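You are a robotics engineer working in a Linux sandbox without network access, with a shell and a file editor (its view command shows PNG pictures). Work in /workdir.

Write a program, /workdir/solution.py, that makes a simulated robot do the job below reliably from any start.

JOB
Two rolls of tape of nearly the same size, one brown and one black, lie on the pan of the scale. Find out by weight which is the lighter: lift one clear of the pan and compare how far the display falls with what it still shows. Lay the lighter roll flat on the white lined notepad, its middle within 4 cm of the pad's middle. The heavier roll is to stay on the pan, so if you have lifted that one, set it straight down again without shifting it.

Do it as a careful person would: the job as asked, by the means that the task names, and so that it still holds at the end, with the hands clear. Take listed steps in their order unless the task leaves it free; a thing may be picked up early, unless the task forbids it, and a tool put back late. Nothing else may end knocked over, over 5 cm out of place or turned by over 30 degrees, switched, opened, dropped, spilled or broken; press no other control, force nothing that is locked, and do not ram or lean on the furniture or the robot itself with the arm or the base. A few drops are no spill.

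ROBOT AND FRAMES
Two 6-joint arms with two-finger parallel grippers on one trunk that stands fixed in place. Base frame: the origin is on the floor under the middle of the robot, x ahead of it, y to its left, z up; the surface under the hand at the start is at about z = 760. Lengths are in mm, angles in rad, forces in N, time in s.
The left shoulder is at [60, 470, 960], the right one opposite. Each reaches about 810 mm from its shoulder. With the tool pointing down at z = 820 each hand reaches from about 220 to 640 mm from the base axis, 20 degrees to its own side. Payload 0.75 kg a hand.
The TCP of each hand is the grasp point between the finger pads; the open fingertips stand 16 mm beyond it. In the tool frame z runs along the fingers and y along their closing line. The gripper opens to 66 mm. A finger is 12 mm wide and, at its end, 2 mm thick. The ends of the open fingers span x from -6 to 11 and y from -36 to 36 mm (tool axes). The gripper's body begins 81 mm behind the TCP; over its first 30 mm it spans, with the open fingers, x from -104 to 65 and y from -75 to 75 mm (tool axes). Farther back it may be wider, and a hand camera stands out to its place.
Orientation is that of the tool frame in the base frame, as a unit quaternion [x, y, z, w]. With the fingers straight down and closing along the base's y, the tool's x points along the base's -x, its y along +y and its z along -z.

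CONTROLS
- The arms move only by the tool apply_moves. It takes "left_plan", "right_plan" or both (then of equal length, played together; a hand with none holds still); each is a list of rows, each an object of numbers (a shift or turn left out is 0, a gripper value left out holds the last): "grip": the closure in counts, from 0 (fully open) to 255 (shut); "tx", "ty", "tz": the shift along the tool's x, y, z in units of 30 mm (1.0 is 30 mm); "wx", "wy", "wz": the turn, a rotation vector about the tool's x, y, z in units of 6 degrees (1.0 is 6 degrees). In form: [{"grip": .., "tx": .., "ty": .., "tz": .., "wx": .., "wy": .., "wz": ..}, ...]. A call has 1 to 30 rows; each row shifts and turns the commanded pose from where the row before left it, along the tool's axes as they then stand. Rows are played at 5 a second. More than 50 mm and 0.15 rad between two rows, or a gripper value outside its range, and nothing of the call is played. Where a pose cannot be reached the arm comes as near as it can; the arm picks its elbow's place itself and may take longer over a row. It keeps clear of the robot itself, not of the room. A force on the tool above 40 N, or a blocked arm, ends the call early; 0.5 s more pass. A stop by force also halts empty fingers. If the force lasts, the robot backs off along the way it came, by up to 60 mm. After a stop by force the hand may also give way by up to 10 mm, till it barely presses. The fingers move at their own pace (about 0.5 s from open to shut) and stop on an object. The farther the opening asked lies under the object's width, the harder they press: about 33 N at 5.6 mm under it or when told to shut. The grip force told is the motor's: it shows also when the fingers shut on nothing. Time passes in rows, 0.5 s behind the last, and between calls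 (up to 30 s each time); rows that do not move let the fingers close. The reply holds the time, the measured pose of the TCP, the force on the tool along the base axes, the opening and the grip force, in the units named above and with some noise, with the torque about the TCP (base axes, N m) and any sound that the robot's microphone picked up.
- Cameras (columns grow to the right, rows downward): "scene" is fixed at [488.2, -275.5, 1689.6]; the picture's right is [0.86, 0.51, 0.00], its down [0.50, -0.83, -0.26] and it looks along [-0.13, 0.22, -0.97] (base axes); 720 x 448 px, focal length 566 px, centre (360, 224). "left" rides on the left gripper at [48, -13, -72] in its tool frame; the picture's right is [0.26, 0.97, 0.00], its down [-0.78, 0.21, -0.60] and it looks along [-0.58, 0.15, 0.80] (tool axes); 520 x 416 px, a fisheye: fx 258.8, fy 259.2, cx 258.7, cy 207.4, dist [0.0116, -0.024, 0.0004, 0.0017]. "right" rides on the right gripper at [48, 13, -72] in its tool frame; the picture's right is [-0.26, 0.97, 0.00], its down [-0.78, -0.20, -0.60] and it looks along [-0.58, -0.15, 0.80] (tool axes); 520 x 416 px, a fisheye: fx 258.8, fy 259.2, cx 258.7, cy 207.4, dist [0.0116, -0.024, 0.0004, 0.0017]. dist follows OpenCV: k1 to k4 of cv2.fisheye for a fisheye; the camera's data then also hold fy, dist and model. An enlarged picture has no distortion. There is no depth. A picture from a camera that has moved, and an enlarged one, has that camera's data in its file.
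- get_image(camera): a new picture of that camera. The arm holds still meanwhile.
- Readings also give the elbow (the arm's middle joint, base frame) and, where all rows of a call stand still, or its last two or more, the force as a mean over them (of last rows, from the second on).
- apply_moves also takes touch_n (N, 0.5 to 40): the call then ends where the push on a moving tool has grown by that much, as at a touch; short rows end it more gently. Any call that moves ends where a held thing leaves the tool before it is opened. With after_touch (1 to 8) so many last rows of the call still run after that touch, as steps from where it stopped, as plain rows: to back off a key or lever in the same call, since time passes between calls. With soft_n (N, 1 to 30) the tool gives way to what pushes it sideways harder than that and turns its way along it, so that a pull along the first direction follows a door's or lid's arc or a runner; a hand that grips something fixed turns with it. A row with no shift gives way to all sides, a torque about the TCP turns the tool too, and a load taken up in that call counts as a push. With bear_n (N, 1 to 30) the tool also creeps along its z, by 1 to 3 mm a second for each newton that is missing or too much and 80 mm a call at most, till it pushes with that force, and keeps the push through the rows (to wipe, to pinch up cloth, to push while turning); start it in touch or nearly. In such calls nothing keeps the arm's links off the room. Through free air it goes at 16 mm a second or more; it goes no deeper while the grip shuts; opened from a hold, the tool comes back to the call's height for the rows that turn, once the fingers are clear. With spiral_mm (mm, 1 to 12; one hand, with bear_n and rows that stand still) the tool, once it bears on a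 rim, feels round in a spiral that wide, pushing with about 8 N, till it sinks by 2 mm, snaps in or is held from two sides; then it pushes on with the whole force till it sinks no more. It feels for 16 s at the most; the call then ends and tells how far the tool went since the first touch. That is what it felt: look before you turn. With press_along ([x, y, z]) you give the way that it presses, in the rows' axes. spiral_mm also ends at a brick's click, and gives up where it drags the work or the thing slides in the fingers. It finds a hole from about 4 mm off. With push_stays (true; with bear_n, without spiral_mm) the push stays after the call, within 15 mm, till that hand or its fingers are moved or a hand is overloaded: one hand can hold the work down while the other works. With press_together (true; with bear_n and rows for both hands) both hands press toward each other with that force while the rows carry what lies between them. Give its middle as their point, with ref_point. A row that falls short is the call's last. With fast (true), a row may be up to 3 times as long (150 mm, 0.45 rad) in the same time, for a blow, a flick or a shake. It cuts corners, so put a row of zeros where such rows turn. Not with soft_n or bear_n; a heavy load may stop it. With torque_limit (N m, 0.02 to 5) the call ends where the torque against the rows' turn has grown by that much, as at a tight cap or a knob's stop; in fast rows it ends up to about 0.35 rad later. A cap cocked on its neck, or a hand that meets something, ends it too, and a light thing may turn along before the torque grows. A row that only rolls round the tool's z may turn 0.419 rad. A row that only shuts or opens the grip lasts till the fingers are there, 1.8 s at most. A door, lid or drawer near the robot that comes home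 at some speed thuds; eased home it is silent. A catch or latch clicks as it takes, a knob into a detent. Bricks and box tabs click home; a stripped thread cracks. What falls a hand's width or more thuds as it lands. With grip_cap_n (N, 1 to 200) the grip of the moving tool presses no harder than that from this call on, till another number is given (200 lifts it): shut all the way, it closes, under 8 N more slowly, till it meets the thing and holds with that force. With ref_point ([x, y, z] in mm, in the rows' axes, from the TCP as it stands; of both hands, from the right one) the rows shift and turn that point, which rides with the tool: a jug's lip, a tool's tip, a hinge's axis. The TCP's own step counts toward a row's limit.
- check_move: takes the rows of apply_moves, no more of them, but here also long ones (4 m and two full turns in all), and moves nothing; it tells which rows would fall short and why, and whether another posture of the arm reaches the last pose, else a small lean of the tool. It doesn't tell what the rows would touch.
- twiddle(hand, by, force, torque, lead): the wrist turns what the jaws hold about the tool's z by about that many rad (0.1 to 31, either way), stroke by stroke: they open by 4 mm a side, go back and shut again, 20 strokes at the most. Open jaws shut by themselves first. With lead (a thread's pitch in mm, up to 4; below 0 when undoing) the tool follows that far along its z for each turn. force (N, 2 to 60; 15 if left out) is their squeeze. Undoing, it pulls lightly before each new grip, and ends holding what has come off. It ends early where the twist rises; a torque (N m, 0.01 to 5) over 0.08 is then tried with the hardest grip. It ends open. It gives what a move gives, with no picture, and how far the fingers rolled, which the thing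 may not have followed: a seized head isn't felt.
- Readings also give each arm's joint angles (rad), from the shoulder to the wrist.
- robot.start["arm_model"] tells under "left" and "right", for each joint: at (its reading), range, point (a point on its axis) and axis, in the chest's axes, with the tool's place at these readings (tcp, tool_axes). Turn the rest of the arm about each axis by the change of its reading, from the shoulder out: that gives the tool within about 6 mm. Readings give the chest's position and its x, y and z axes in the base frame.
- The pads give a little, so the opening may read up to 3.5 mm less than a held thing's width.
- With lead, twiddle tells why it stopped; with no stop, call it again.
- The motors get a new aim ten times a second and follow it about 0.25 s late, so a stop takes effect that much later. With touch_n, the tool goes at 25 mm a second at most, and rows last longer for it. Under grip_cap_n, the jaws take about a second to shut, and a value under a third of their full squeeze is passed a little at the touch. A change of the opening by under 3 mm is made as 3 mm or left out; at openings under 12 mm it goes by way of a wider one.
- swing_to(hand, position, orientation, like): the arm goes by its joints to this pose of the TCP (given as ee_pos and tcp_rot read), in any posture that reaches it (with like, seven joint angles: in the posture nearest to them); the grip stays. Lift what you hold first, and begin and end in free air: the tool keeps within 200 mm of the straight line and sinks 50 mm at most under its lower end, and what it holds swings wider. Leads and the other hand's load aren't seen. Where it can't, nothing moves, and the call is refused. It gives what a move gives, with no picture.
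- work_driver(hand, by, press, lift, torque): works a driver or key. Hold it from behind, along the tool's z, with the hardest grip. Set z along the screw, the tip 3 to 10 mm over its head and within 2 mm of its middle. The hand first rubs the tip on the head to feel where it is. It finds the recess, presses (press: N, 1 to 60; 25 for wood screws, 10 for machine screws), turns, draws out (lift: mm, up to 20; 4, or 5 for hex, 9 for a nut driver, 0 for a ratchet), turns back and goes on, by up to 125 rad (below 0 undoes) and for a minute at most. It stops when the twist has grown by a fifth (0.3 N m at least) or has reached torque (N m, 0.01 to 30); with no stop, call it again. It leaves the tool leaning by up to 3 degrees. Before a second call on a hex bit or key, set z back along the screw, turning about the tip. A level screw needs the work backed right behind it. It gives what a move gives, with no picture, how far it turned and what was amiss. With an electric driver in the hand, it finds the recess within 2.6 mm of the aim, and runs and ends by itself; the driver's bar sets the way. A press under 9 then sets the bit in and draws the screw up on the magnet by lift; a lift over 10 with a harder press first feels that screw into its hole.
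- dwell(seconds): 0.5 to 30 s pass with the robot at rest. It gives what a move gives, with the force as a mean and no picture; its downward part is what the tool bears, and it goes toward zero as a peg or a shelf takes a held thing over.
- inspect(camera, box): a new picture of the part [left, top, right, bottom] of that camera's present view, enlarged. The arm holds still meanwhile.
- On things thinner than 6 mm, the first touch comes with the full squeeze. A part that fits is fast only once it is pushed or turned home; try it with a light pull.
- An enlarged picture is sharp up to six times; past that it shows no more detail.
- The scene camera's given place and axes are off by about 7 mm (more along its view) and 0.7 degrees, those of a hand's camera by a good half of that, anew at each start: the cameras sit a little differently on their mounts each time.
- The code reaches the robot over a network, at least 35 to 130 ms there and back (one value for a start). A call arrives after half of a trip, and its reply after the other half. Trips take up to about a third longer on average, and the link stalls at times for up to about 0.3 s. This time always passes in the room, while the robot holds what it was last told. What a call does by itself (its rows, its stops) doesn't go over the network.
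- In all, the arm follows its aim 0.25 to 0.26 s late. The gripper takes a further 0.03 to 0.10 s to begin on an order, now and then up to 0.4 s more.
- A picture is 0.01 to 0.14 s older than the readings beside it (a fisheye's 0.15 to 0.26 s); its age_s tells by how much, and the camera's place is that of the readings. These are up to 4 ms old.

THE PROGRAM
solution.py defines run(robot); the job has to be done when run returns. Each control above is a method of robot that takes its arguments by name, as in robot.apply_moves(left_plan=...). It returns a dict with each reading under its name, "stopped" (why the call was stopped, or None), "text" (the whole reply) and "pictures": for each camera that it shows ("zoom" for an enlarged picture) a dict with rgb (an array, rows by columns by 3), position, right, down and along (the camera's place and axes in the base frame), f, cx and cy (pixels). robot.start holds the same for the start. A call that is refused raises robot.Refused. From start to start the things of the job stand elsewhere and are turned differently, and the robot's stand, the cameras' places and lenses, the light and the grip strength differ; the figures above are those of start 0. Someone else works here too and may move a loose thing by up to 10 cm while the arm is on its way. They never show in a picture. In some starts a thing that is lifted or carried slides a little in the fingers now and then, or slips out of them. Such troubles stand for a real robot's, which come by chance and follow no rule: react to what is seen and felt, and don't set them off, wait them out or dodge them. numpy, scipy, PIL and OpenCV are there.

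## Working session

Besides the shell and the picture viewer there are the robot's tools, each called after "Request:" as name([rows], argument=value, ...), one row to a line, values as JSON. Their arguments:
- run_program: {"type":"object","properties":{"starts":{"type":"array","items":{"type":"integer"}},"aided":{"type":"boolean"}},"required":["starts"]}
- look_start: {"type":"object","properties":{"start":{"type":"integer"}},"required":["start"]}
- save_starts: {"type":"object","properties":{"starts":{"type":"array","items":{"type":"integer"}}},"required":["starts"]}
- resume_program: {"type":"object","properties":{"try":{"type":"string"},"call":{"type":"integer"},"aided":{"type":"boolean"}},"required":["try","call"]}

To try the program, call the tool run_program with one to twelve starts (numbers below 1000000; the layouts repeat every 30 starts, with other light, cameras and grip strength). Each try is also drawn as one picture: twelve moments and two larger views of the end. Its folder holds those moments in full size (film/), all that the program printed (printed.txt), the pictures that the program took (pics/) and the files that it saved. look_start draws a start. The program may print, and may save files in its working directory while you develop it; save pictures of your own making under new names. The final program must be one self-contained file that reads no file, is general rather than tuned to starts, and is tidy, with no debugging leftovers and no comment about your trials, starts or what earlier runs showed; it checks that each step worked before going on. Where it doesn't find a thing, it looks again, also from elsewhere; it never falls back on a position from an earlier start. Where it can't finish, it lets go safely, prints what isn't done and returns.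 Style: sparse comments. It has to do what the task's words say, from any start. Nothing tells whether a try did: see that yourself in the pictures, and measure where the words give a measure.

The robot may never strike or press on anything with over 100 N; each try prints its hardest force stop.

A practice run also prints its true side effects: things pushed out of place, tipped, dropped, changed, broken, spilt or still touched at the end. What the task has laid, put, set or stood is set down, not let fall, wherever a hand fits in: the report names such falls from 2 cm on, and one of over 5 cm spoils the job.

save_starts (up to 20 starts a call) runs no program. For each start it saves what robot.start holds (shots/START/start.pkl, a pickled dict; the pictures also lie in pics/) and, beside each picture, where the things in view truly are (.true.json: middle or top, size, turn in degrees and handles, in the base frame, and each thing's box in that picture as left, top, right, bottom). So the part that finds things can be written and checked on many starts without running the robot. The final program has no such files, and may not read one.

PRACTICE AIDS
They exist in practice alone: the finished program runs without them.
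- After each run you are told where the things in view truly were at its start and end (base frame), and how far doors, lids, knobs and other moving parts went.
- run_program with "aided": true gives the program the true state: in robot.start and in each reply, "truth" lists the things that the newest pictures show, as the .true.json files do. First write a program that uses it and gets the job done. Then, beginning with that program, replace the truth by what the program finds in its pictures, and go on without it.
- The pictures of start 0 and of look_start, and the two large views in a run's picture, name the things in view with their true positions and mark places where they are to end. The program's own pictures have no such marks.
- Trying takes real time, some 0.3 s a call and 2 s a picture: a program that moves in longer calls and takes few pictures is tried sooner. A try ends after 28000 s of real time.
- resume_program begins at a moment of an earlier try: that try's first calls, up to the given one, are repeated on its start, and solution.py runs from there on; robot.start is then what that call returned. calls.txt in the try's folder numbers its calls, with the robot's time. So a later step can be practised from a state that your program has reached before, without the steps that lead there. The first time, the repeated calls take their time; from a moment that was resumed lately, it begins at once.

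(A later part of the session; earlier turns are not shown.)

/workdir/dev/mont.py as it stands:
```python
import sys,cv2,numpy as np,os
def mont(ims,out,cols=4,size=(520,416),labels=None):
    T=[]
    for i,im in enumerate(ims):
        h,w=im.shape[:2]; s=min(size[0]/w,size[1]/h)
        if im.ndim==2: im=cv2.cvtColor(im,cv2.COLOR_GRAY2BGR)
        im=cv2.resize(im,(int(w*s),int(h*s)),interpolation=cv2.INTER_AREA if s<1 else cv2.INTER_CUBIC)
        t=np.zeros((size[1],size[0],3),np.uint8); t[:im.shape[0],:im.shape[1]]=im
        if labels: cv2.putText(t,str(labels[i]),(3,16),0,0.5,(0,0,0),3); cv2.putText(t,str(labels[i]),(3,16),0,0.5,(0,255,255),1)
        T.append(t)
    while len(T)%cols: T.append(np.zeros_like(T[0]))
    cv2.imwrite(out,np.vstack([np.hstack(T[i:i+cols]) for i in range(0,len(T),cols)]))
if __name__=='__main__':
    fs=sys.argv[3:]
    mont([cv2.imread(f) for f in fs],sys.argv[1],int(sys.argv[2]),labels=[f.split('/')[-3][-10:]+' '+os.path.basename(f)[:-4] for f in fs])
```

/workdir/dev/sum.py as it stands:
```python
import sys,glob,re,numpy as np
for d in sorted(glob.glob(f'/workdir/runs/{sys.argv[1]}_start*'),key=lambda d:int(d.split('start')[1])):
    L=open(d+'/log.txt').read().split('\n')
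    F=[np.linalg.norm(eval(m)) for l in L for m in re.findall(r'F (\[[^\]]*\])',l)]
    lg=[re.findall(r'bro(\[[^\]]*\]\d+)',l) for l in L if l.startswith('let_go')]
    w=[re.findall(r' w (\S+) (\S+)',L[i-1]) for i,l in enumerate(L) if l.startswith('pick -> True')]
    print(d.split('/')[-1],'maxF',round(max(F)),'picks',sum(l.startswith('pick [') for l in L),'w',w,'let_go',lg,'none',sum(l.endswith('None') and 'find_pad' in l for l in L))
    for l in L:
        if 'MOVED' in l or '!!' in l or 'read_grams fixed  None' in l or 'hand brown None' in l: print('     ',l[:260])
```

Request:
run_program(starts=[4,5,6,9,10,11,12,14,15,16], aided=true)

```text
start 4: the program ran to its end; ended at 75 s after 63 calls; force stops 0; side effects: none; picture: runs/008_start4/film.png
truly, at the start (base frame, mm): brown parcel tape middle [490.0, -222.0, 889.0], turned -90.0 degrees; dispatch pad middle [371.0, -18.0, 764.0], turned 144.0 degrees; duct tape middle [490.0, -382.0, 889.0], turned -90.0 degrees; parcel scale tare button middle [346.0, -362.0, 824.0], slid to -0.0 (shut 0.0, open 2.0); shipping label middle [505.0, 65.0, 761.0], its own corners [[464.0, 2.0, 761.0], [540.0, -2.0, 761.0], [546.0, 128.0, 761.0], [470.0, 132.0, 761.0]], 100% lying open; amber parcel tape middle [318.0, 279.0, 782.0], turned -90.0 degrees; parcel scale middle [490.0, -302.0, 970.0], turned -90.0 degrees; mat grip pack middle [461.0, 296.0, 776.0], turned -93.0 degrees; black divider board middle [472.0, 347.0, 835.0], turned -112.0 degrees; black grip box middle [497.0, 317.0, 797.0], turned -93.0 degrees; yellow parcel tape middle [336.0, 384.0, 784.0], turned -90.0 degrees
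truly, at the end (base frame, mm): brown parcel tape middle [367.0, -16.0, 792.0], turned -71.0 degrees; dispatch pad middle [371.0, -18.0, 764.0], turned 144.0 degrees; parcel scale tare button middle [346.0, -362.0, 824.0], slid to -0.0 (shut 0.0, open 2.0); yellow parcel tape middle [336.0, 384.0, 784.0], turned -90.0 degrees; parcel scale middle [490.0, -302.0, 970.0], turned -90.0 degrees; duct tape middle [490.0, -382.0, 889.0], turned -90.0 degrees; black divider board middle [472.0, 347.0, 835.0], turned -112.0 degrees; mat grip pack middle [470.0, 384.0, 776.0], turned -93.0 degrees; amber parcel tape middle [318.0, 279.0, 782.0], turned -90.0 degrees; mat grip pack middle [471.0, 340.0, 776.0], turned -93.0 degrees; shipping label middle [505.0, 65.0, 761.0], its own corners [[464.0, 2.0, 761.0], [540.0, -2.0, 761.0], [546.0, 128.0, 761.0], [470.0, 132.0, 761.0]], 100% lying open; mat grip pack middle [461.0, 296.0, 776.0], turned -93.0 degrees; black grip box middle [497.0, 317.0, 797.0], turned -93.0 degrees; mat grip pack middle [469.0, 295.0, 768.0], turned -93.0 degrees
truly, parts that move: parcel scale tare button slides from 0 (shut) to 2 (open) mm: -0 at the start, -0 to -0 on the way, -0 at the end; top drawer unit drawer slides from 0 (shut) to 455 (open) mm: 0 at the start, 0 to 0 on the way, 0 at the end
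The brown roll weighs 200 g and the black roll 240 g.
The brown roll lies 11 mm from the notepad's middle.

start 5: the program ran to its end; ended at 65 s after 53 calls; force stops 0; side effects: none; picture: runs/008_start5/film.png
truly, at the start (base frame, mm): brown parcel tape middle [490.0, -215.0, 889.0], turned -90.0 degrees; dispatch pad middle [340.0, -15.0, 764.0], turned 140.0 degrees; parcel scale tare button middle [346.0, -355.0, 824.0], slid to -0.0 (shut 0.0, open 2.0); duct tape middle [490.0, -375.0, 889.0], turned -90.0 degrees; amber parcel tape middle [318.0, 279.0, 782.0], turned -90.0 degrees; shipping label middle [505.0, 65.0, 761.0], its own corners [[464.0, 2.0, 761.0], [540.0, -2.0, 761.0], [546.0, 128.0, 761.0], [470.0, 132.0, 761.0]], 100% lying open; parcel scale middle [490.0, -295.0, 970.0], turned -90.0 degrees; mat grip pack middle [463.0, 251.0, 776.0], turned -93.0 degrees; mat grip pack middle [459.0, 251.0, 768.0], turned -93.0 degrees; mat grip pack middle [461.0, 296.0, 776.0], turned -93.0 degrees; black divider board middle [472.0, 347.0, 835.0], turned -111.0 degrees; mat grip pack middle [469.0, 295.0, 768.0], turned -93.0 degrees; yellow parcel tape middle [336.0, 384.0, 784.0], turned -90.0 degrees; black grip box middle [497.0, 317.0, 797.0], turned -93.0 degrees
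truly, at the end (base frame, mm): brown parcel tape middle [331.0, -1.0, 792.0], turned -103.0 degrees; dispatch pad middle [341.0, -14.0, 764.0], turned 141.0 degrees; parcel scale tare button middle [346.0, -355.0, 824.0], slid to -0.0 (shut 0.0, open 2.0); duct tape middle [490.0, -375.0, 889.0], turned -90.0 degrees; yellow parcel tape middle [336.0, 384.0, 784.0], turned -90.0 degrees; black divider board middle [472.0, 347.0, 835.0], turned -111.0 degrees; amber parcel tape middle [318.0, 279.0, 782.0], turned -90.0 degrees; mat grip pack middle [471.0, 340.0, 776.0], turned -93.0 degrees; mat grip pack middle [467.0, 340.0, 768.0], turned -93.0 degrees; parcel scale middle [490.0, -295.0, 970.0], turned -90.0 degrees; mat grip pack middle [461.0, 296.0, 776.0], turned -93.0 degrees; black grip box middle [497.0, 317.0, 797.0], turned -93.0 degrees; mat grip pack middle [469.0, 295.0, 768.0], turned -93.0 degrees; grey doormat middle [568.0, 757.0, 775.0], its own corners [[184.0, 1051.0, 730.0], [180.0, 533.0, 731.0], [963.0, 476.0, 778.0], [979.0, 961.0, 778.0]], 100% lying open
truly, parts that move: parcel scale tare button slides from 0 (shut) to 2 (open) mm: -0 at the start, -0 to -0 on the way, -0 at the end
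The brown roll weighs 200 g and the black roll 240 g.
The brown roll lies 16 mm from the notepad's middle.

start 6: the program ran to its end; ended at 70 s after 53 calls; force stops 0; side effects: none; picture: runs/008_start6/film.png
truly, at the start (base frame, mm): brown parcel tape middle [540.0, -186.0, 889.0], turned -90.0 degrees; dispatch pad middle [352.0, -9.0, 764.0], turned 177.0 degrees; amber parcel tape middle [368.0, 279.0, 782.0], turned -90.0 degrees; parcel scale tare button middle [396.0, -326.0, 824.0], slid to -0.0 (shut 0.0, open 2.0); duct tape middle [540.0, -346.0, 889.0], turned -90.0 degrees; mat grip pack middle [513.0, 251.0, 776.0], turned -93.0 degrees; shipping label middle [555.0, 65.0, 761.0], its own corners [[514.0, 2.0, 761.0], [590.0, -2.0, 761.0], [596.0, 128.0, 761.0], [520.0, 132.0, 761.0]], 100% lying open; parcel scale middle [540.0, -266.0, 970.0], turned -90.0 degrees; black divider board middle [522.0, 347.0, 835.0], turned -111.0 degrees; yellow parcel tape middle [386.0, 384.0, 784.0], turned -90.0 degrees; mat grip pack middle [511.0, 296.0, 776.0], turned -93.0 degrees; mat grip pack middle [519.0, 295.0, 768.0], turned -93.0 degrees
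truly, at the end (base frame, mm): brown parcel tape middle [338.0, 5.0, 792.0], turned -161.0 degrees; dispatch pad middle [352.0, -9.0, 764.0], turned 177.0 degrees; parcel scale tare button middle [396.0, -326.0, 824.0], slid to -0.0 (shut 0.0, open 2.0); yellow parcel tape middle [386.0, 384.0, 784.0], turned -90.0 degrees; duct tape middle [540.0, -346.0, 889.0], turned -90.0 degrees; black divider board middle [522.0, 347.0, 835.0], turned -111.0 degrees; amber parcel tape middle [368.0, 279.0, 782.0], turned -90.0 degrees; mat grip pack middle [521.0, 340.0, 776.0], turned -93.0 degrees
truly, parts that move: parcel scale tare button slides from 0 (shut) to 2 (open) mm: -0 at the start, -0 to -0 on the way, -0 at the end; top drawer unit drawer slides from 0 (shut) to 455 (open) mm: 0 at the start, 0 to 0 on the way, 0 at the end
The brown roll weighs 200 g and the black roll 240 g.
The brown roll lies 18 mm from the notepad's middle.

start 9: the program ran to its end; ended at 65 s after 51 calls; force stops 0; side effects: none; picture: runs/008_start9/film.png
truly, at the start (base frame, mm): brown parcel tape middle [490.0, -218.0, 889.0], turned -90.0 degrees; dispatch pad middle [347.0, -34.0, 764.0], turned 106.0 degrees; amber parcel tape middle [318.0, 279.0, 782.0], turned -90.0 degrees; parcel scale tare button middle [346.0, -358.0, 824.0], slid to -0.0 (shut 0.0, open 2.0); shipping label middle [505.0, 65.0, 761.0], its own corners [[464.0, 2.0, 761.0], [540.0, -2.0, 761.0], [546.0, 128.0, 761.0], [470.0, 132.0, 761.0]], 100% lying open; duct tape middle [490.0, -378.0, 889.0], turned -90.0 degrees; mat grip pack middle [463.0, 251.0, 776.0], turned -93.0 degrees; parcel scale middle [490.0, -298.0, 970.0], turned -90.0 degrees; mat grip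 pack middle [459.0, 251.0, 768.0], turned -93.0 degrees; mat grip pack middle [461.0, 296.0, 776.0], turned -93.0 degrees; black divider board middle [472.0, 347.0, 835.0], turned -112.0 degrees; mat grip pack middle [469.0, 295.0, 768.0], turned -93.0 degrees; yellow parcel tape middle [336.0, 384.0, 784.0], turned -90.0 degrees; black grip box middle [497.0, 317.0, 797.0], turned -93.0 degrees
truly, at the end (base frame, mm): brown parcel tape middle [356.0, -33.0, 792.0], turned -86.0 degrees; dispatch pad middle [347.0, -34.0, 764.0], turned 106.0 degrees; parcel scale tare button middle [346.0, -358.0, 824.0], slid to -0.0 (shut 0.0, open 2.0); duct tape middle [490.0, -378.0, 889.0], turned -90.0 degrees; yellow parcel tape middle [336.0, 384.0, 784.0], turned -90.0 degrees; black divider board middle [472.0, 347.0, 835.0], turned -112.0 degrees; parcel scale middle [490.0, -298.0, 970.0], turned -90.0 degrees; amber parcel tape middle [318.0, 279.0, 782.0], turned -90.0 degrees; mat grip pack middle [471.0, 340.0, 776.0], turned -93.0 degrees; mat grip pack middle [467.0, 340.0, 768.0], turned -93.0 degrees; mat grip pack middle [461.0, 296.0, 776.0], turned -93.0 degrees; black grip box middle [497.0, 317.0, 797.0], turned -93.0 degrees
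truly, parts that move: parcel scale tare button slides from 0 (shut) to 2 (open) mm: -0 at the start, -0 to -0 on the way, -0 at the end
The brown roll weighs 200 g and the black roll 240 g.
The brown roll lies 9 mm from the notepad's middle.

start 10: the program ran to its end; ended at 55 s after 41 calls; force stops 0; side effects: none; picture: runs/008_start10/film.png
truly, at the start (base frame, mm): brown parcel tape middle [490.0, -296.0, 889.0], turned -90.0 degrees; dispatch pad middle [414.0, -55.0, 764.0], turned 20.0 degrees; duct tape middle [490.0, -456.0, 889.0], turned -90.0 degrees; shipping label middle [505.0, 115.0, 761.0], its own corners [[464.0, 52.0, 761.0], [540.0, 48.0, 761.0], [546.0, 178.0, 761.0], [470.0, 182.0, 761.0]], 100% lying open; parcel scale tare button middle [346.0, -436.0, 824.0], slid to -0.0 (shut 0.0, open 2.0); parcel scale middle [490.0, -376.0, 970.0], turned -90.0 degrees; amber parcel tape middle [318.0, 329.0, 782.0], turned -90.0 degrees; mat grip pack middle [463.0, 301.0, 776.0], turned -93.0 degrees
truly, at the end (base frame, mm): brown parcel tape middle [394.0, -49.0, 792.0], turned -71.0 degrees; dispatch pad middle [414.0, -55.0, 764.0], turned 20.0 degrees; parcel scale tare button middle [346.0, -436.0, 824.0], slid to -0.0 (shut 0.0, open 2.0); duct tape middle [490.0, -456.0, 889.0], turned -90.0 degrees; yellow parcel tape middle [336.0, 434.0, 784.0], turned -90.0 degrees; amber parcel tape middle [318.0, 329.0, 782.0], turned -90.0 degrees; parcel scale middle [490.0, -376.0, 970.0], turned -90.0 degrees; mat grip pack middle [461.0, 346.0, 776.0], turned -93.0 degrees; black grip box middle [497.0, 367.0, 797.0], turned -93.0 degrees; mat grip pack middle [469.0, 345.0, 768.0], turned -93.0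 degrees; mat grip pack middle [463.0, 301.0, 776.0], turned -93.0 degrees
truly, parts that move: parcel scale tare button slides from 0 (shut) to 2 (open) mm: -0 at the start, -0 to -0 on the way, -0 at the end
The brown roll weighs 200 g and the black roll 240 g.
The brown roll lies 21 mm from the notepad's middle.

start 11: the program ran to its end; ended at 51 s after 39 calls; force stops 0; side effects: none; picture: runs/008_start11/film.png
truly, at the start (base frame, mm): brown parcel tape middle [490.0, -147.0, 889.0], turned -90.0 degrees; dispatch pad middle [346.0, 54.0, 764.0], turned -114.0 degrees; duct tape middle [490.0, -307.0, 889.0], turned -90.0 degrees; parcel scale tare button middle [346.0, -287.0, 824.0], slid to -0.0 (shut 0.0, open 2.0); parcel scale middle [490.0, -227.0, 970.0], turned -90.0 degrees; shipping label middle [505.0, 115.0, 761.0], its own corners [[464.0, 52.0, 761.0], [540.0, 48.0, 761.0], [546.0, 178.0, 761.0], [470.0, 182.0, 761.0]], 100% lying open; amber parcel tape middle [318.0, 329.0, 782.0], turned -90.0 degrees; mat grip pack middle [463.0, 301.0, 776.0], turned -93.0 degrees; mat grip pack middle [459.0, 301.0, 768.0], turned -93.0 degrees
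truly, at the end (base frame, mm): brown parcel tape middle [356.0, 49.0, 792.0], turned -70.0 degrees; dispatch pad middle [346.0, 54.0, 764.0], turned -114.0 degrees; yellow parcel tape middle [336.0, 434.0, 784.0], turned -90.0 degrees; black divider board middle [472.0, 397.0, 835.0], turned -112.0 degrees; parcel scale tare button middle [346.0, -287.0, 824.0], slid to -0.0 (shut 0.0, open 2.0); duct tape middle [490.0, -307.0, 889.0], turned -90.0 degrees; amber parcel tape middle [318.0, 329.0, 782.0], turned -90.0 degrees; mat grip pack middle [471.0, 390.0, 776.0], turned -93.0 degrees; mat grip pack middle [461.0, 346.0, 776.0], turned -93.0 degrees; black grip box middle [497.0, 367.0, 797.0], turned -93.0 degrees; mat grip pack middle [469.0, 345.0, 768.0], turned -93.0 degrees; mat grip pack middle [463.0, 301.0, 776.0], turned -93.0 degrees; mat grip pack middle [459.0, 301.0, 768.0], turned -93.0 degrees
truly, parts that move: parcel scale tare button slides from 0 (shut) to 2 (open) mm: -0 at the start, -0 to -0 on the way, -0 at the end
The brown roll weighs 200 g and the black roll 240 g.
The brown roll lies 11 mm from the notepad's middle.

start 12: the program ran to its end; ended at 54 s after 41 calls; force stops 0; side effects: none; picture: runs/008_start12/film.png
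truly, at the start (base frame, mm): brown parcel tape middle [490.0, -323.0, 889.0], turned -90.0 degrees; dispatch pad middle [333.0, -112.0, 764.0], turned -156.0 degrees; black divider board middle [472.0, 397.0, 835.0], turned -111.0 degrees; parcel scale tare button middle [346.0, -463.0, 824.0], slid to -0.0 (shut 0.0, open 2.0); yellow parcel tape middle [336.0, 434.0, 784.0], turned -90.0 degrees; mat grip pack middle [469.0, 435.0, 776.0], turned -93.0 degrees; duct tape middle [490.0, -483.0, 889.0], turned -90.0 degrees; white ballpoint pen middle [382.0, 491.0, 766.0], turned -93.0 degrees; mat grip pack middle [471.0, 390.0, 776.0], turned -93.0 degrees; mat grip pack middle [467.0, 390.0, 768.0], turned -93.0 degrees; black grip box middle [497.0, 367.0, 797.0], turned -93.0 degrees; mat grip pack middle [461.0, 346.0, 776.0], turned -93.0 degrees; parcel scale middle [490.0, -403.0, 970.0], turned -90.0 degrees; amber parcel tape middle [318.0, 329.0, 782.0], turned -90.0 degrees; white ballpoint pen middle [532.0, 473.0, 766.0], turned -91.0 degrees; mat grip pack middle [469.0, 345.0, 768.0], turned -93.0 degrees
truly, at the end (base frame, mm): brown parcel tape middle [320.0, -107.0, 792.0], turned -92.0 degrees; dispatch pad middle [333.0, -112.0, 764.0], turned -156.0 degrees; parcel scale tare button middle [346.0, -463.0, 824.0], slid to -0.0 (shut 0.0, open 2.0); duct tape middle [490.0, -483.0, 889.0], turned -90.0 degrees; yellow parcel tape middle [336.0, 434.0, 784.0], turned -90.0 degrees; white ballpoint pen middle [382.0, 491.0, 766.0], turned -93.0 degrees; black divider board middle [472.0, 397.0, 835.0], turned -111.0 degrees; parcel scale middle [490.0, -403.0, 970.0], turned -90.0 degrees; amber parcel tape middle [318.0, 329.0, 782.0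], turned -90.0 degrees; mat grip pack middle [471.0, 390.0, 776.0], turned -93.0 degrees; mat grip pack middle [467.0, 390.0, 768.0], turned -93.0 degrees; mat grip pack middle [461.0, 346.0, 776.0], turned -93.0 degrees; black grip box middle [497.0, 367.0, 797.0], turned -93.0 degrees; mat grip pack middle [469.0, 345.0, 768.0], turned -93.0 degrees; mat grip pack middle [463.0, 301.0, 776.0], turned -93.0 degrees; mat grip pack middle [459.0, 301.0, 768.0], turned -93.0 degrees
truly, parts that move: parcel scale tare button slides from 0 (shut) to 2 (open) mm: -0 at the start, -0 to -0 on the way, -0 at the end; stapler arm turns from 0 (shut) to 9 (open) degrees: -0 at the start, -0 to -0 on the way, -0 at the end
The brown roll weighs 200 g and the black roll 240 g.
The brown roll lies 15 mm from the notepad's middle.

start 14: the program ran to its end; ended at 53 s after 44 calls; force stops 0; side effects: none; picture: runs/008_start14/film.png
truly, at the start (base frame, mm): brown parcel tape middle [490.0, -156.0, 889.0], turned -90.0 degrees; dispatch pad middle [335.0, 52.0, 764.0], turned 129.0 degrees; parcel scale tare button middle [346.0, -296.0, 824.0], slid to -0.0 (shut 0.0, open 2.0); duct tape middle [490.0, -316.0, 889.0], turned -90.0 degrees; parcel scale middle [490.0, -236.0, 970.0], turned -90.0 degrees; amber parcel tape middle [318.0, 329.0, 782.0], turned -90.0 degrees; shipping label middle [505.0, 115.0, 761.0], its own corners [[464.0, 52.0, 761.0], [540.0, 48.0, 761.0], [546.0, 178.0, 761.0], [470.0, 182.0, 761.0]], 100% lying open; mat grip pack middle [463.0, 301.0, 776.0], turned -93.0 degrees; mat grip pack middle [461.0, 346.0, 776.0], turned -93.0 degrees; black divider board middle [472.0, 397.0, 835.0], turned -112.0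 degrees; mat grip pack middle [469.0, 345.0, 768.0], turned -93.0 degrees
truly, at the end (base frame, mm): brown parcel tape middle [333.0, 61.0, 792.0], turned -81.0 degrees; dispatch pad middle [335.0, 52.0, 764.0], turned 129.0 degrees; yellow parcel tape middle [336.0, 434.0, 784.0], turned -90.0 degrees; black divider board middle [472.0, 397.0, 835.0], turned -112.0 degrees; parcel scale tare button middle [346.0, -296.0, 824.0], slid to -0.0 (shut 0.0, open 2.0); duct tape middle [490.0, -316.0, 889.0], turned -90.0 degrees; amber parcel tape middle [318.0, 329.0, 782.0], turned -90.0 degrees; mat grip pack middle [471.0, 390.0, 776.0], turned -93.0 degrees; mat grip pack middle [461.0, 346.0, 776.0], turned -93.0 degrees; black grip box middle [497.0, 367.0, 797.0], turned -93.0 degrees; mat grip pack middle [469.0, 345.0, 768.0], turned -93.0 degrees; mat grip pack middle [463.0, 301.0, 776.0], turned -93.0 degrees
truly, parts that move: parcel scale tare button slides from 0 (shut) to 2 (open) mm: -0 at the start, -0 to -0 on the way, -0 at the end
The brown roll weighs 200 g and the black roll 240 g.
The brown roll lies 8 mm from the notepad's middle.

start 15: the program ran to its end; ended at 55 s after 41 calls; force stops 0; side effects: none; picture: runs/008_start15/film.png
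truly, at the start (base frame, mm): brown parcel tape middle [440.0, -160.0, 889.0], turned -90.0 degrees; dispatch pad middle [310.0, 50.0, 764.0], turned -90.0 degrees; duct tape middle [440.0, -320.0, 889.0], turned -90.0 degrees; parcel scale middle [440.0, -240.0, 970.0], turned -90.0 degrees; parcel scale tare button middle [296.0, -300.0, 824.0], slid to -0.0 (shut 0.0, open 2.0); shipping label middle [455.0, 65.0, 761.0], its own corners [[414.0, 2.0, 761.0], [490.0, -2.0, 761.0], [496.0, 128.0, 761.0], [420.0, 132.0, 761.0]], 100% lying open; amber parcel tape middle [268.0, 279.0, 782.0], turned -90.0 degrees; mat grip pack middle [413.0, 251.0, 776.0], turned -93.0 degrees; mat grip pack middle [411.0, 296.0, 776.0], turned -93.0 degrees; black divider board middle [422.0, 347.0, 835.0], turned -111.0 degrees; mat grip pack middle [419.0, 295.0, 768.0], turned -93.0 degrees; black grip box middle [447.0, 317.0, 797.0], turned -93.0 degrees; mat grip pack middle [421.0, 340.0, 776.0], turned -93.0 degrees; mat grip pack middle [417.0, 340.0, 768.0], turned -93.0 degrees; yellow parcel tape middle [286.0, 384.0, 784.0], turned -90.0 degrees; orange crayon marker middle [509.0, 306.0, 774.0], turned 177.0 degrees
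truly, at the end (base frame, mm): brown parcel tape middle [309.0, 57.0, 792.0], turned -32.0 degrees; dispatch pad middle [310.0, 50.0, 764.0], turned -90.0 degrees; yellow parcel tape middle [286.0, 384.0, 784.0], turned -90.0 degrees; duct tape middle [440.0, -320.0, 889.0], turned -90.0 degrees; black divider board middle [422.0, 347.0, 835.0], turned -111.0 degrees; parcel scale tare button middle [296.0, -300.0, 824.0], slid to -0.0 (shut 0.0, open 2.0); mat grip pack middle [421.0, 340.0, 776.0], turned -93.0 degrees; amber parcel tape middle [268.0, 279.0, 782.0], turned -90.0 degrees; black grip box middle [447.0, 317.0, 797.0], turned -93.0 degrees; mat grip pack middle [411.0, 296.0, 776.0], turned -93.0 degrees; grey doormat middle [518.0, 757.0, 775.0], its own corners [[134.0, 1051.0, 730.0], [130.0, 533.0, 731.0], [913.0, 476.0, 778.0], [929.0, 961.0, 778.0]], 100% lying open; mat grip pack middle [419.0, 295.0, 768.0], turned -93.0 degrees; grey doormat middle [527.0, 753.0, 770.0], its own corners [[140.0, 1048.0, 729.0], [135.0, 530.0, 729.0], [919.0, 475.0, 773.0], [936.0, 960.0, 773.0]], 100% lying open; parcel scale middle [440.0, -240.0, 970.0], turned -90.0 degrees; mat grip pack middle [413.0, 251.0, 776.0], turned -93.0 degrees; small white box middle [577.0, 393.0, 774.0], turned -94.0 degrees
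truly, parts that move: parcel scale tare button slides from 0 (shut) to 2 (open) mm: -0 at the start, -0 to -0 on the way, -0 at the end
The brown roll weighs 200 g and the black roll 240 g.
The brown roll lies 6 mm from the notepad's middle.

start 16: the program ran to its end; ended at 59 s after 45 calls; force stops 0; side effects: none; picture: runs/008_start16/film.png
truly, at the start (base frame, mm): brown parcel tape middle [440.0, -137.0, 889.0], turned -90.0 degrees; dispatch pad middle [310.0, 73.0, 764.0], turned -90.0 degrees; duct tape middle [440.0, -297.0, 889.0], turned -90.0 degrees; parcel scale middle [440.0, -217.0, 970.0], turned -90.0 degrees; parcel scale tare button middle [296.0, -277.0, 824.0], slid to -0.0 (shut 0.0, open 2.0); amber parcel tape middle [268.0, 279.0, 782.0], turned -90.0 degrees; mat grip pack middle [413.0, 251.0, 776.0], turned -93.0 degrees; shipping label middle [455.0, 65.0, 761.0], its own corners [[414.0, 2.0, 761.0], [490.0, -2.0, 761.0], [496.0, 128.0, 761.0], [420.0, 132.0, 761.0]], 100% lying open; black divider board middle [422.0, 347.0, 835.0], turned -112.0 degrees; mat grip pack middle [411.0, 296.0, 776.0], turned -93.0 degrees; mat grip pack middle [419.0, 295.0, 768.0], turned -93.0 degrees; black grip box middle [447.0, 317.0, 797.0], turned -93.0 degrees; yellow parcel tape middle [286.0, 384.0, 784.0], turned -90.0 degrees; mat grip pack middle [421.0, 340.0, 776.0], turned -93.0 degrees; mat grip pack middle [417.0, 340.0, 768.0], turned -93.0 degrees
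truly, at the end (base frame, mm): brown parcel tape middle [311.0, 71.0, 792.0], turned -38.0 degrees; dispatch pad middle [310.0, 73.0, 764.0], turned -90.0 degrees; yellow parcel tape middle [286.0, 384.0, 784.0], turned -90.0 degrees; black divider board middle [422.0, 347.0, 835.0], turned -112.0 degrees; duct tape middle [440.0, -297.0, 889.0], turned -90.0 degrees; parcel scale tare button middle [296.0, -277.0, 824.0], slid to -0.0 (shut 0.0, open 2.0); mat grip pack middle [421.0, 340.0, 776.0], turned -93.0 degrees; mat grip pack middle [417.0, 340.0, 768.0], turned -93.0 degrees; amber parcel tape middle [268.0, 279.0, 782.0], turned -90.0 degrees; black grip box middle [447.0, 317.0, 797.0], turned -93.0 degrees; mat grip pack middle [411.0, 296.0, 776.0], turned -93.0 degrees; grey doormat middle [519.0, 756.0, 775.0], its own corners [[134.0, 1051.0, 730.0], [130.0, 533.0, 731.0], [913.0, 476.0, 778.0], [929.0, 961.0, 778.0]], 100% lying open; mat grip pack middle [419.0, 295.0, 768.0], turned -93.0 degrees; grey doormat middle [527.0, 752.0, 770.0], its own corners [[141.0, 1048.0, 729.0], [135.0, 530.0, 729.0], [919.0, 475.0, 773.0], [937.0, 960.0, 773.0]], 100% lying open; mat grip pack middle [413.0, 251.0, 776.0], turned -93.0 degrees; small white box middle [577.0, 393.0, 774.0], turned -94.0 degrees
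truly, parts that move: parcel scale tare button slides from 0 (shut) to 2 (open) mm: -0 at the start, -0 to -0 on the way, -0 at the end
The brown roll weighs 200 g and the black roll 240 g.
The brown roll lies 3 mm from the notepad's middle.
```

```bash
cd /workdir; python3 dev/sum.py 008; echo; cut -c1-200 runs/008_start4/log.txt | sed -n '14,75p'
```

```text
008_start4 maxF 21 picks 2 w [[('19.3', '32.7')]] let_go [['[367, -16, 792]0']] none 0
        find_roll hand brown None
008_start5 maxF 22 picks 2 w [[('19.4', '32.6')]] let_go [['[331, -2, 794]2']] none 0
008_start6 maxF 23 picks 2 w [[('19.7', '32.8')]] let_go [['[337, 6, 794]2']] none 0
008_start9 maxF 23 picks 2 w [[('19.1', '29.9')]] let_go [['[356, -33, 793]2']] none 0
008_start10 maxF 24 picks 1 w [[('19.2', '24.1')]] let_go [['[393, -49, 792]0']] none 0
008_start11 maxF 26 picks 1 w [[('18.0', '32.6')]] let_go [['[355, 49, 793]2']] none 0
008_start12 maxF 19 picks 1 w [[('18.2', '23.3')]] let_go [['[320, -107, 792]1']] none 0
008_start14 maxF 31 picks 1 w [[('16.5', '33.0')]] let_go [['[332, 61, 793]2']] none 0
008_start15 maxF 23 picks 1 w [[('16.7', '33.3')]] let_go [['[295, 54, 799]7']] none 0
008_start16 maxF 25 picks 1 w [[('17.8', '32.9')]] let_go [['[310, 71, 794]2']] none 0

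weigh [] bro[490, -222, 889]0 duc[490, -382, 889]0 dis[371, -18, 764]0
grams [] bro[490, -222, 889]0 duc[490, -382, 889]0 dis[371, -18, 764]0
watch_display [0] bro[490, -222, 889]0 duc[490, -382, 889]0 dis[371, -18, 764]0
  t13.3 l to [ 270   40 1220] err [-9.8 -0.2  6.5] [-0.  -1.3 -0.3] F [-4.8, 14.3, -14.9] w 66.0 0.0 bro[490, -222, 889]0 duc[490, -382, 889]0 dis[371, -18, 764]0
  read_grams fixed  440
  read_grams fixed  440
grams -> 440
pick ['brown'] bro[490, -222, 889]0 duc[490, -382, 889]0 dis[371, -18, 764]0
approach ['brown'] bro[490, -222, 889]0 duc[490, -382, 889]0 dis[371, -18, 764]0
  t19.5 r to [ 426.1 -209.4 1017.5] err [ 1.5 -0.1  1.5] [-0.3 -0.4 -0.2] F [-11.1, -8.6, -3.7] w 49.9 0.2 bro[490, -222, 889]0 duc[490, -382, 889]0 dis[371, -18, 764]0
  find_roll hand brown (array([ 491.3, -223.2,  901.8]), 0.88, array([-2.4,  1.9]))
  t21.3 r to [ 472.3 -178.1  942.4] err [-0.3  2.5 -0. ] [ 0.1 -0.2  0.2] F [-12.3, -8.6, -2.4] w 49.9 0.0 bro[490, -222, 889]0 duc[490, -382, 889]0 dis[371, -18, 764]0
  find_roll hand brown (array([ 494.2, -226.4,  898.6]), 0.84, array([-0.7,  0.8]))
  t22.5 r to [ 472.1 -185.7  937.4] err [-1.1  0.7 -2.5] [0.1 0.4 0.2] F [3.3, 2.2, 3.9] w 49.9 0.1 bro[490, -222, 889]0 duc[490, -382, 889]0 dis[371, -18, 764]0
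  find_roll hand brown (array([ 489.7, -231.6,  904.4]), 0.81, array([0. , 0.2]))
  t23.6 r to [ 467.1 -191.5  943.6] err [ 0.1 -0.1  1.4] [-0.3 -0.2  0.1] F [14.1, 9.8, -1.8] w 49.9 0.1 bro[490, -222, 889]0 duc[490, -382, 889]0 dis[371, -18, 764]0
  find_roll hand brown (array([ 490.3, -230.2,  910.1]), 0.79, array([ 0.2, -0.9]))
pick -> False
grams [] bro[490, -222, 889]0 duc[490, -382, 889]0 dis[371, -18, 764]0
  read_grams fixed  440
  read_grams fixed  440
grams -> 440
pick ['brown'] bro[490, -222, 889]0 duc[490, -382, 889]0 dis[371, -18, 764]0
approach ['brown'] bro[490, -222, 889]0 duc[490, -382, 889]0 dis[371, -18, 764]0
  t28.3 r to [ 423.6 -214.3 1013.9] err [-0.2 -0.1  2.2] [ 0.3 -0.1 -0.4] F [12.5, 8.9, 2.1] w 49.9 0.1 bro[490, -222, 889]0 duc[490, -382, 889]0 dis[371, -18, 764]0
  find_roll hand brown (array([ 486.1, -232. ,  913.7]), 0.88, array([ 0.1, -0.2]))
  t30.1 r to [ 463.3 -191.9  952.5] err [ 0.2  0.  -1. ] [-0.  -0.3  0.2] F [-12.7, -7.9, -2.5] w 49.9 0.0 bro[490, -222, 889]0 duc[490, -382, 889]0 dis[371, -18, 764]0
  find_roll hand brown (array([ 493.4, -226.9,  901.7]), 0.8, array([-0.1,  0.4]))
  t31.2 r to [ 471.3 -186.5  940.9] err [ 1.3  0.7 -0.3] [-0.1  0.   0.2] F [-13.6, -9.0, -2.6] w 49.9 0.0 bro[490, -222, 889]0 duc[490, -382, 889]0 dis[371, -18, 764]0
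  find_roll hand brown (array([ 492.1, -227.1,  902.9]), 0.81, array([-0.2,  0.7]))
approach -> (Grip(name='brown', side=1, lean=np.float64(0.4014257279586958)), np.float64(0.5088466417442602))
  t34.5 r to [ 470.  -186.6  887. ] err [ 0.2 -1.3 -1.7] [-0.4  0.1  0. ] F [2.9, 2.4, 6.9] w 49.9 0.0 bro[490, -222, 889]0 duc[490, -382, 889]0 dis[371, -18, 764]0
  t37.2 r to [ 470.7 -188.1  913.9] err [-1.  -0.3 -0.9] [-0.3  0.3 -0.2] F [-0.9, -0.9, -11.0] w 19.3 32.7 bro[483, -225, 918]0 duc[490, -382, 889]0 dis[371, -18, 764]0
pick -> True
grams [] bro[483, -225, 918]0 duc[490, -382, 889]0 dis[371, -18, 764]0
  read_grams fixed  240
  read_grams fixed  240
grams -> 240
  t40.9 r to [ 470.  -188.   924.2] err [-0.6 -0.6 -1.4]  F [-0.6, -0.2, -11.2] w 19.3 33.5 bro[483, -226, 929]0 duc[490, -382, 889]0 dis[371, -18, 764]0
grams [] bro[483, -226, 929]0 duc[490, -382, 889]0 dis[371, -18, 764]0
  read_grams fixed  240
  read_grams fixed  240
grams -> 240
weigh -> brown
deliver ['brown'] bro[483, -225, 930]0 duc[490, -382, 889]0 dis[371, -18, 764]0
  t47.5 l to [ 280.2  560.  1070. ] err [-2.9  5.6 -4.1] [-0.8  0.2 -0.3] F [-8.2, -7.5, -6.9] w 66.0 0.1 bro[484, -225, 932]0 duc[490, -382, 889]0 dis[371, -18, 764]0
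  find_pad fixed  (array([375.9, -20.3, 765.5]), np.float64(1.0), array([0., 0.]))
carry [] bro[484, -225, 932]0 duc[490, -382, 889]0 dis[371, -18, 764]0
  t51.9 r to [338.1   6.2 926.7] err [ 0.5 -1.  -3.1] [-0.6  0.1  0.1] F [-8.9, -17.8, -4.6] w 19.3 32.7 bro[367, -18, 928]1 duc[490, -382, 889]0 dis[371, -18, 764]0
set_down [] bro[367, -18, 928]1 duc[490, -382, 889]0 dis[371, -18, 764]0
  t54.4 r to [338.1   6.2 816. ] err [-0.3 -0.3 -2.3] [-0.7  0.   0. ] F [3.2, 3.8, 3.5] w 19.3 32.9 bro[366, -18, 818]1 duc[490, -382, 889]0 dis[371, -18, 764]0
   step gap [1.2 0.6 2. ] F [2.4, 3.8, 3.8] bro[366, -18, 813]1 duc[490, -382, 889]0 dis[371, -18, 764]0
   step gap [1.1 0.8 1.7] F [1.8, 2.8, 4.1] bro[366, -18, 809]1 duc[490, -382, 889]0 dis[371, -18, 764]0
   step gap [1.2 1.  2.4] F [2.2, 3.2, 3.2] bro[366, -18, 806]1 duc[490, -382, 889]0 dis[371, -18, 764]0
   step gap [1.4 1.2 2.2] F [2.1, 3.6, 3.2] bro[366, -18, 802]1 duc[490, -382, 889]0 dis[371, -18, 764]0
   step gap [1.2 1.4 1.8] F [2.5, 3.7, 3.3] bro[366, -18, 797]1 duc[490, -382, 889]0 dis[371, -18, 764]0
   step gap [1.3 1.3 1.7] F [2.9, 3.8, 3.7] bro[366, -18, 793]1 duc[490, -382, 889]0 dis[371, -18, 764]0
   step gap [2.1 1.8 4.7] F [1.8, 4.6, 6.8] bro[367, -17, 793]1 duc[490, -382, 889]0 dis[371, -18, 764]0
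   step gap [2.1 2.8 7.7] F [0.1, 2.9, 8.3] bro[367, -16, 792]0 duc[490, -382, 889]0 dis[371, -18, 764]0
let_go [] bro[367, -16, 792]0 duc[490, -382, 889]0 dis[371, -18, 764]0
  t63.4 r to [338.6   7.  858.6] err [1.3 1.2 1.6]  F [-0.9, -3.1, -7.9] w 50.4 0.1 bro[367, -16, 792]0 duc[490, -382, 889]0 dis[371, -18, 764]0
  t65.4 r to [ 339.9    8.2 1000. ] err [-1.2 -0.2  0.4]  F [-0.3, -1.5, -8.6] w 50.4 0.1 bro[367, -16, 792]0 duc[490, -382, 889]0 dis[371, -18, 764]0
```

```bash
cd /workdir; cut -c1-140 runs/008_start4/log.txt | sed -n '1,13p'; cut -c1-150 runs/008_start15/log.txt | sed -n '/^approach \[/,/^search_roll/p' | grep -v grams; python3 dev/mont.py dev/a.png 3 runs/008_start4/pics/00[0-3]_scene.png $(ls runs/008_start4/pics/*_right.png | sed -n 2p) runs/008_start15/film/0[678]*.png | head
```

```text
survey [] 
search_roll ['brown'] 
  find_roll fixed brown (array([ 492.3, -224.9,  913.5]), 0.91, array([-0.2, -0. ]))
  find_roll fixed brown None
search_roll ['black'] 
  find_roll fixed black None
  find_roll fixed black None
  t5.2 l to [ 280.2  560.  1070. ] err [-0.4  0.  -3.8] [-1.5 -0.2 -0.4] F [-8.3, -5.1, -6.5] w 66.0 0.0 bro[490, -222, 889]0 duc[490, -382,
  t7.8 r to [ 280. -560. 1070.] err [-0.5  2.8 -2.2] [ 0.7 -0.   0.2] F [0.1, 0.1, 7.2] w 66.0 0.2 bro[490, -222, 889]0 duc[490, -382, 889]0
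  find_roll fixed black (array([ 492.6, -385.5,  913.3]), 0.85, array([-0.1, -0.1]))
  find_roll fixed black None
search_pad [] bro[490, -222, 889]0 duc[490, -382, 889]0 dis[371, -18, 764]0
  find_pad fixed  (array([376. , -20.3, 765.2]), np.float64(1.0), array([-0.,  0.]))
approach ['brown'] bro[440, -160, 889]0 duc[440, -320, 889]0 dis[310, 50, 764]0
  t12.3 r to [ 361.7 -156.1 1018.3] err [-0.9  0.1  2.7] [ 0.4 -0.4 -0.4] F [12.8, 14.3, 4.0] w 49.9 0.1 bro[440, -160, 889]0 duc[440, -320, 889]0 dis
  find_roll hand brown (array([ 437.7, -164. ,  905.2]), 0.85, array([0.2, 0.9]))
  t14.2 r to [ 410.  -129.2  945.5] err [-0.4  0.7  0.2] [0.3 0.  0.3] F [-13.0, -10.4, -2.2] w 49.9 0.1 bro[440, -160, 889]0 duc[440, -320, 889]0 dis
  find_roll hand brown (array([ 440.1, -162.4,  906.3]), 0.81, array([-0.6,  0.7]))
approach -> (Grip(name='brown', side=1, lean=np.float64(0.4014257279586958)), np.float64(0.6990386357719914))
  t17.7 r to [ 410.9 -126.7  890.4] err [ 1.  -0.7 -0.2] [0.1 0.  0. ] F [1.6, 3.1, 7.4] w 49.9 0.1 bro[440, -160, 889]0 duc[440, -320, 889]0 dis[310,
  t20.8 r to [ 412.6 -127.9  919.4] err [-1.1 -0.4 -4.6] [-0.6  0.6 -0.1] F [-0.7, -1.0, -12.8] w 16.7 33.3 bro[437, -161, 917]5 duc[440, -320, 889]0 
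pick -> True
  t24.7 r to [ 411.9 -127.9  926.4] err [-0.4 -0.6 -1.3]  F [-1.1, -0.8, -11.7] w 16.7 33.4 bro[437, -161, 927]5 duc[440, -320, 889]0 dis[310, 50, 764
weigh -> brown
deliver ['brown'] bro[437, -160, 929]6 duc[440, -320, 889]0 dis[310, 50, 764]0
  t31.1 l to [ 280.   560.  1069.9] err [ 0.9  0.3 -6.1] [-1.9  0.4 -0.4] F [-0.7, -1.2, 4.4] w 66.0 0.0 bro[438, -160, 931]6 duc[440, -320, 889]0 dis
  find_pad fixed  (array([297. ,  53.3, 774.5]), np.float64(1.0), array([0. , 0.2]))
carry [] bro[438, -160, 931]6 duc[440, -320, 889]0 dis[310, 50, 764]0
  t35.6 r to [252.6  40.8 928.6] err [ 3.  -1.4 -1.7] [-0.7 -0.4 -0. ] F [-10.6, -20.3, -5.0] w 16.7 33.3 bro[298, 52, 927]6 duc[440, -320, 889]0 dis[
set_down [] bro[298, 52, 927]6 duc[440, -320, 889]0 dis[310, 50, 764]0
  t38.6 r to [252.6  40.8 816. ] err [ 0.5  0.1 -0.6] [-0.1 -0.2  0. ] F [3.8, 5.3, 3.7] w 16.7 32.8 bro[295, 53, 815]7 duc[440, -320, 889]0 dis[310, 
   step gap [3.3 1.4 4.5] F [1.9, 2.9, 3.2] bro[295, 53, 811]7 duc[440, -320, 889]0 dis[310, 50, 764]0
   step gap [3.6 1.1 4.8] F [1.4, 2.8, 3.8] bro[295, 53, 807]7 duc[440, -320, 889]0 dis[310, 50, 764]0
   step gap [3.8 1.6 4.6] F [1.8, 3.1, 4.3] bro[295, 53, 803]7 duc[440, -320, 889]0 dis[310, 50, 764]0
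   step gap [3.1 1.3 5.2] F [2.8, 4.7, 4.1] bro[295, 53, 800]7 duc[440, -320, 889]0 dis[310, 50, 764]0
   step gap [3.7 1.9 7.7] F [2.1, 2.2, 8.9] bro[295, 54, 798]7 duc[440, -320, 889]0 dis[310, 50, 764]0
   step gap [ 4.1  2.9 11.8] F [-1.0, -2.2, 10.4] bro[295, 54, 799]7 duc[440, -320, 889]0 dis[310, 50, 764]0
let_go [] bro[295, 54, 799]7 duc[440, -320, 889]0 dis[310, 50, 764]0
  t47.2 r to [252.1  43.3 873.8] err [ 0.8 -0.5 -0.1]  F [-0.8, -2.4, -9.2] w 49.6 0.1 bro[309, 57, 792]0 duc[440, -320, 889]0 dis[310, 50, 764]0
  t49.2 r to [ 252.9   42.8 1000. ] err [ 0.8  0.5 -0.2]  F [-0.1, -1.5, -9.1] w 49.6 0.0 bro[309, 57, 792]0 duc[440, -320, 889]0 dis[310, 50, 764]0
  t54.3 r to [ 280.  -560.  1069.9] err [-2.2  3.1 -1.4] [ 1.4 -0.3  0.5] F [-8.5, 4.5, -10.0] w 49.6 0.0 bro[309, 57, 792]0 duc[440, -320, 889]0 dis[
search_roll ['brown'] bro[309, 57, 792]0 duc[440, -320, 889]0 dis[310, 50, 764]0
```

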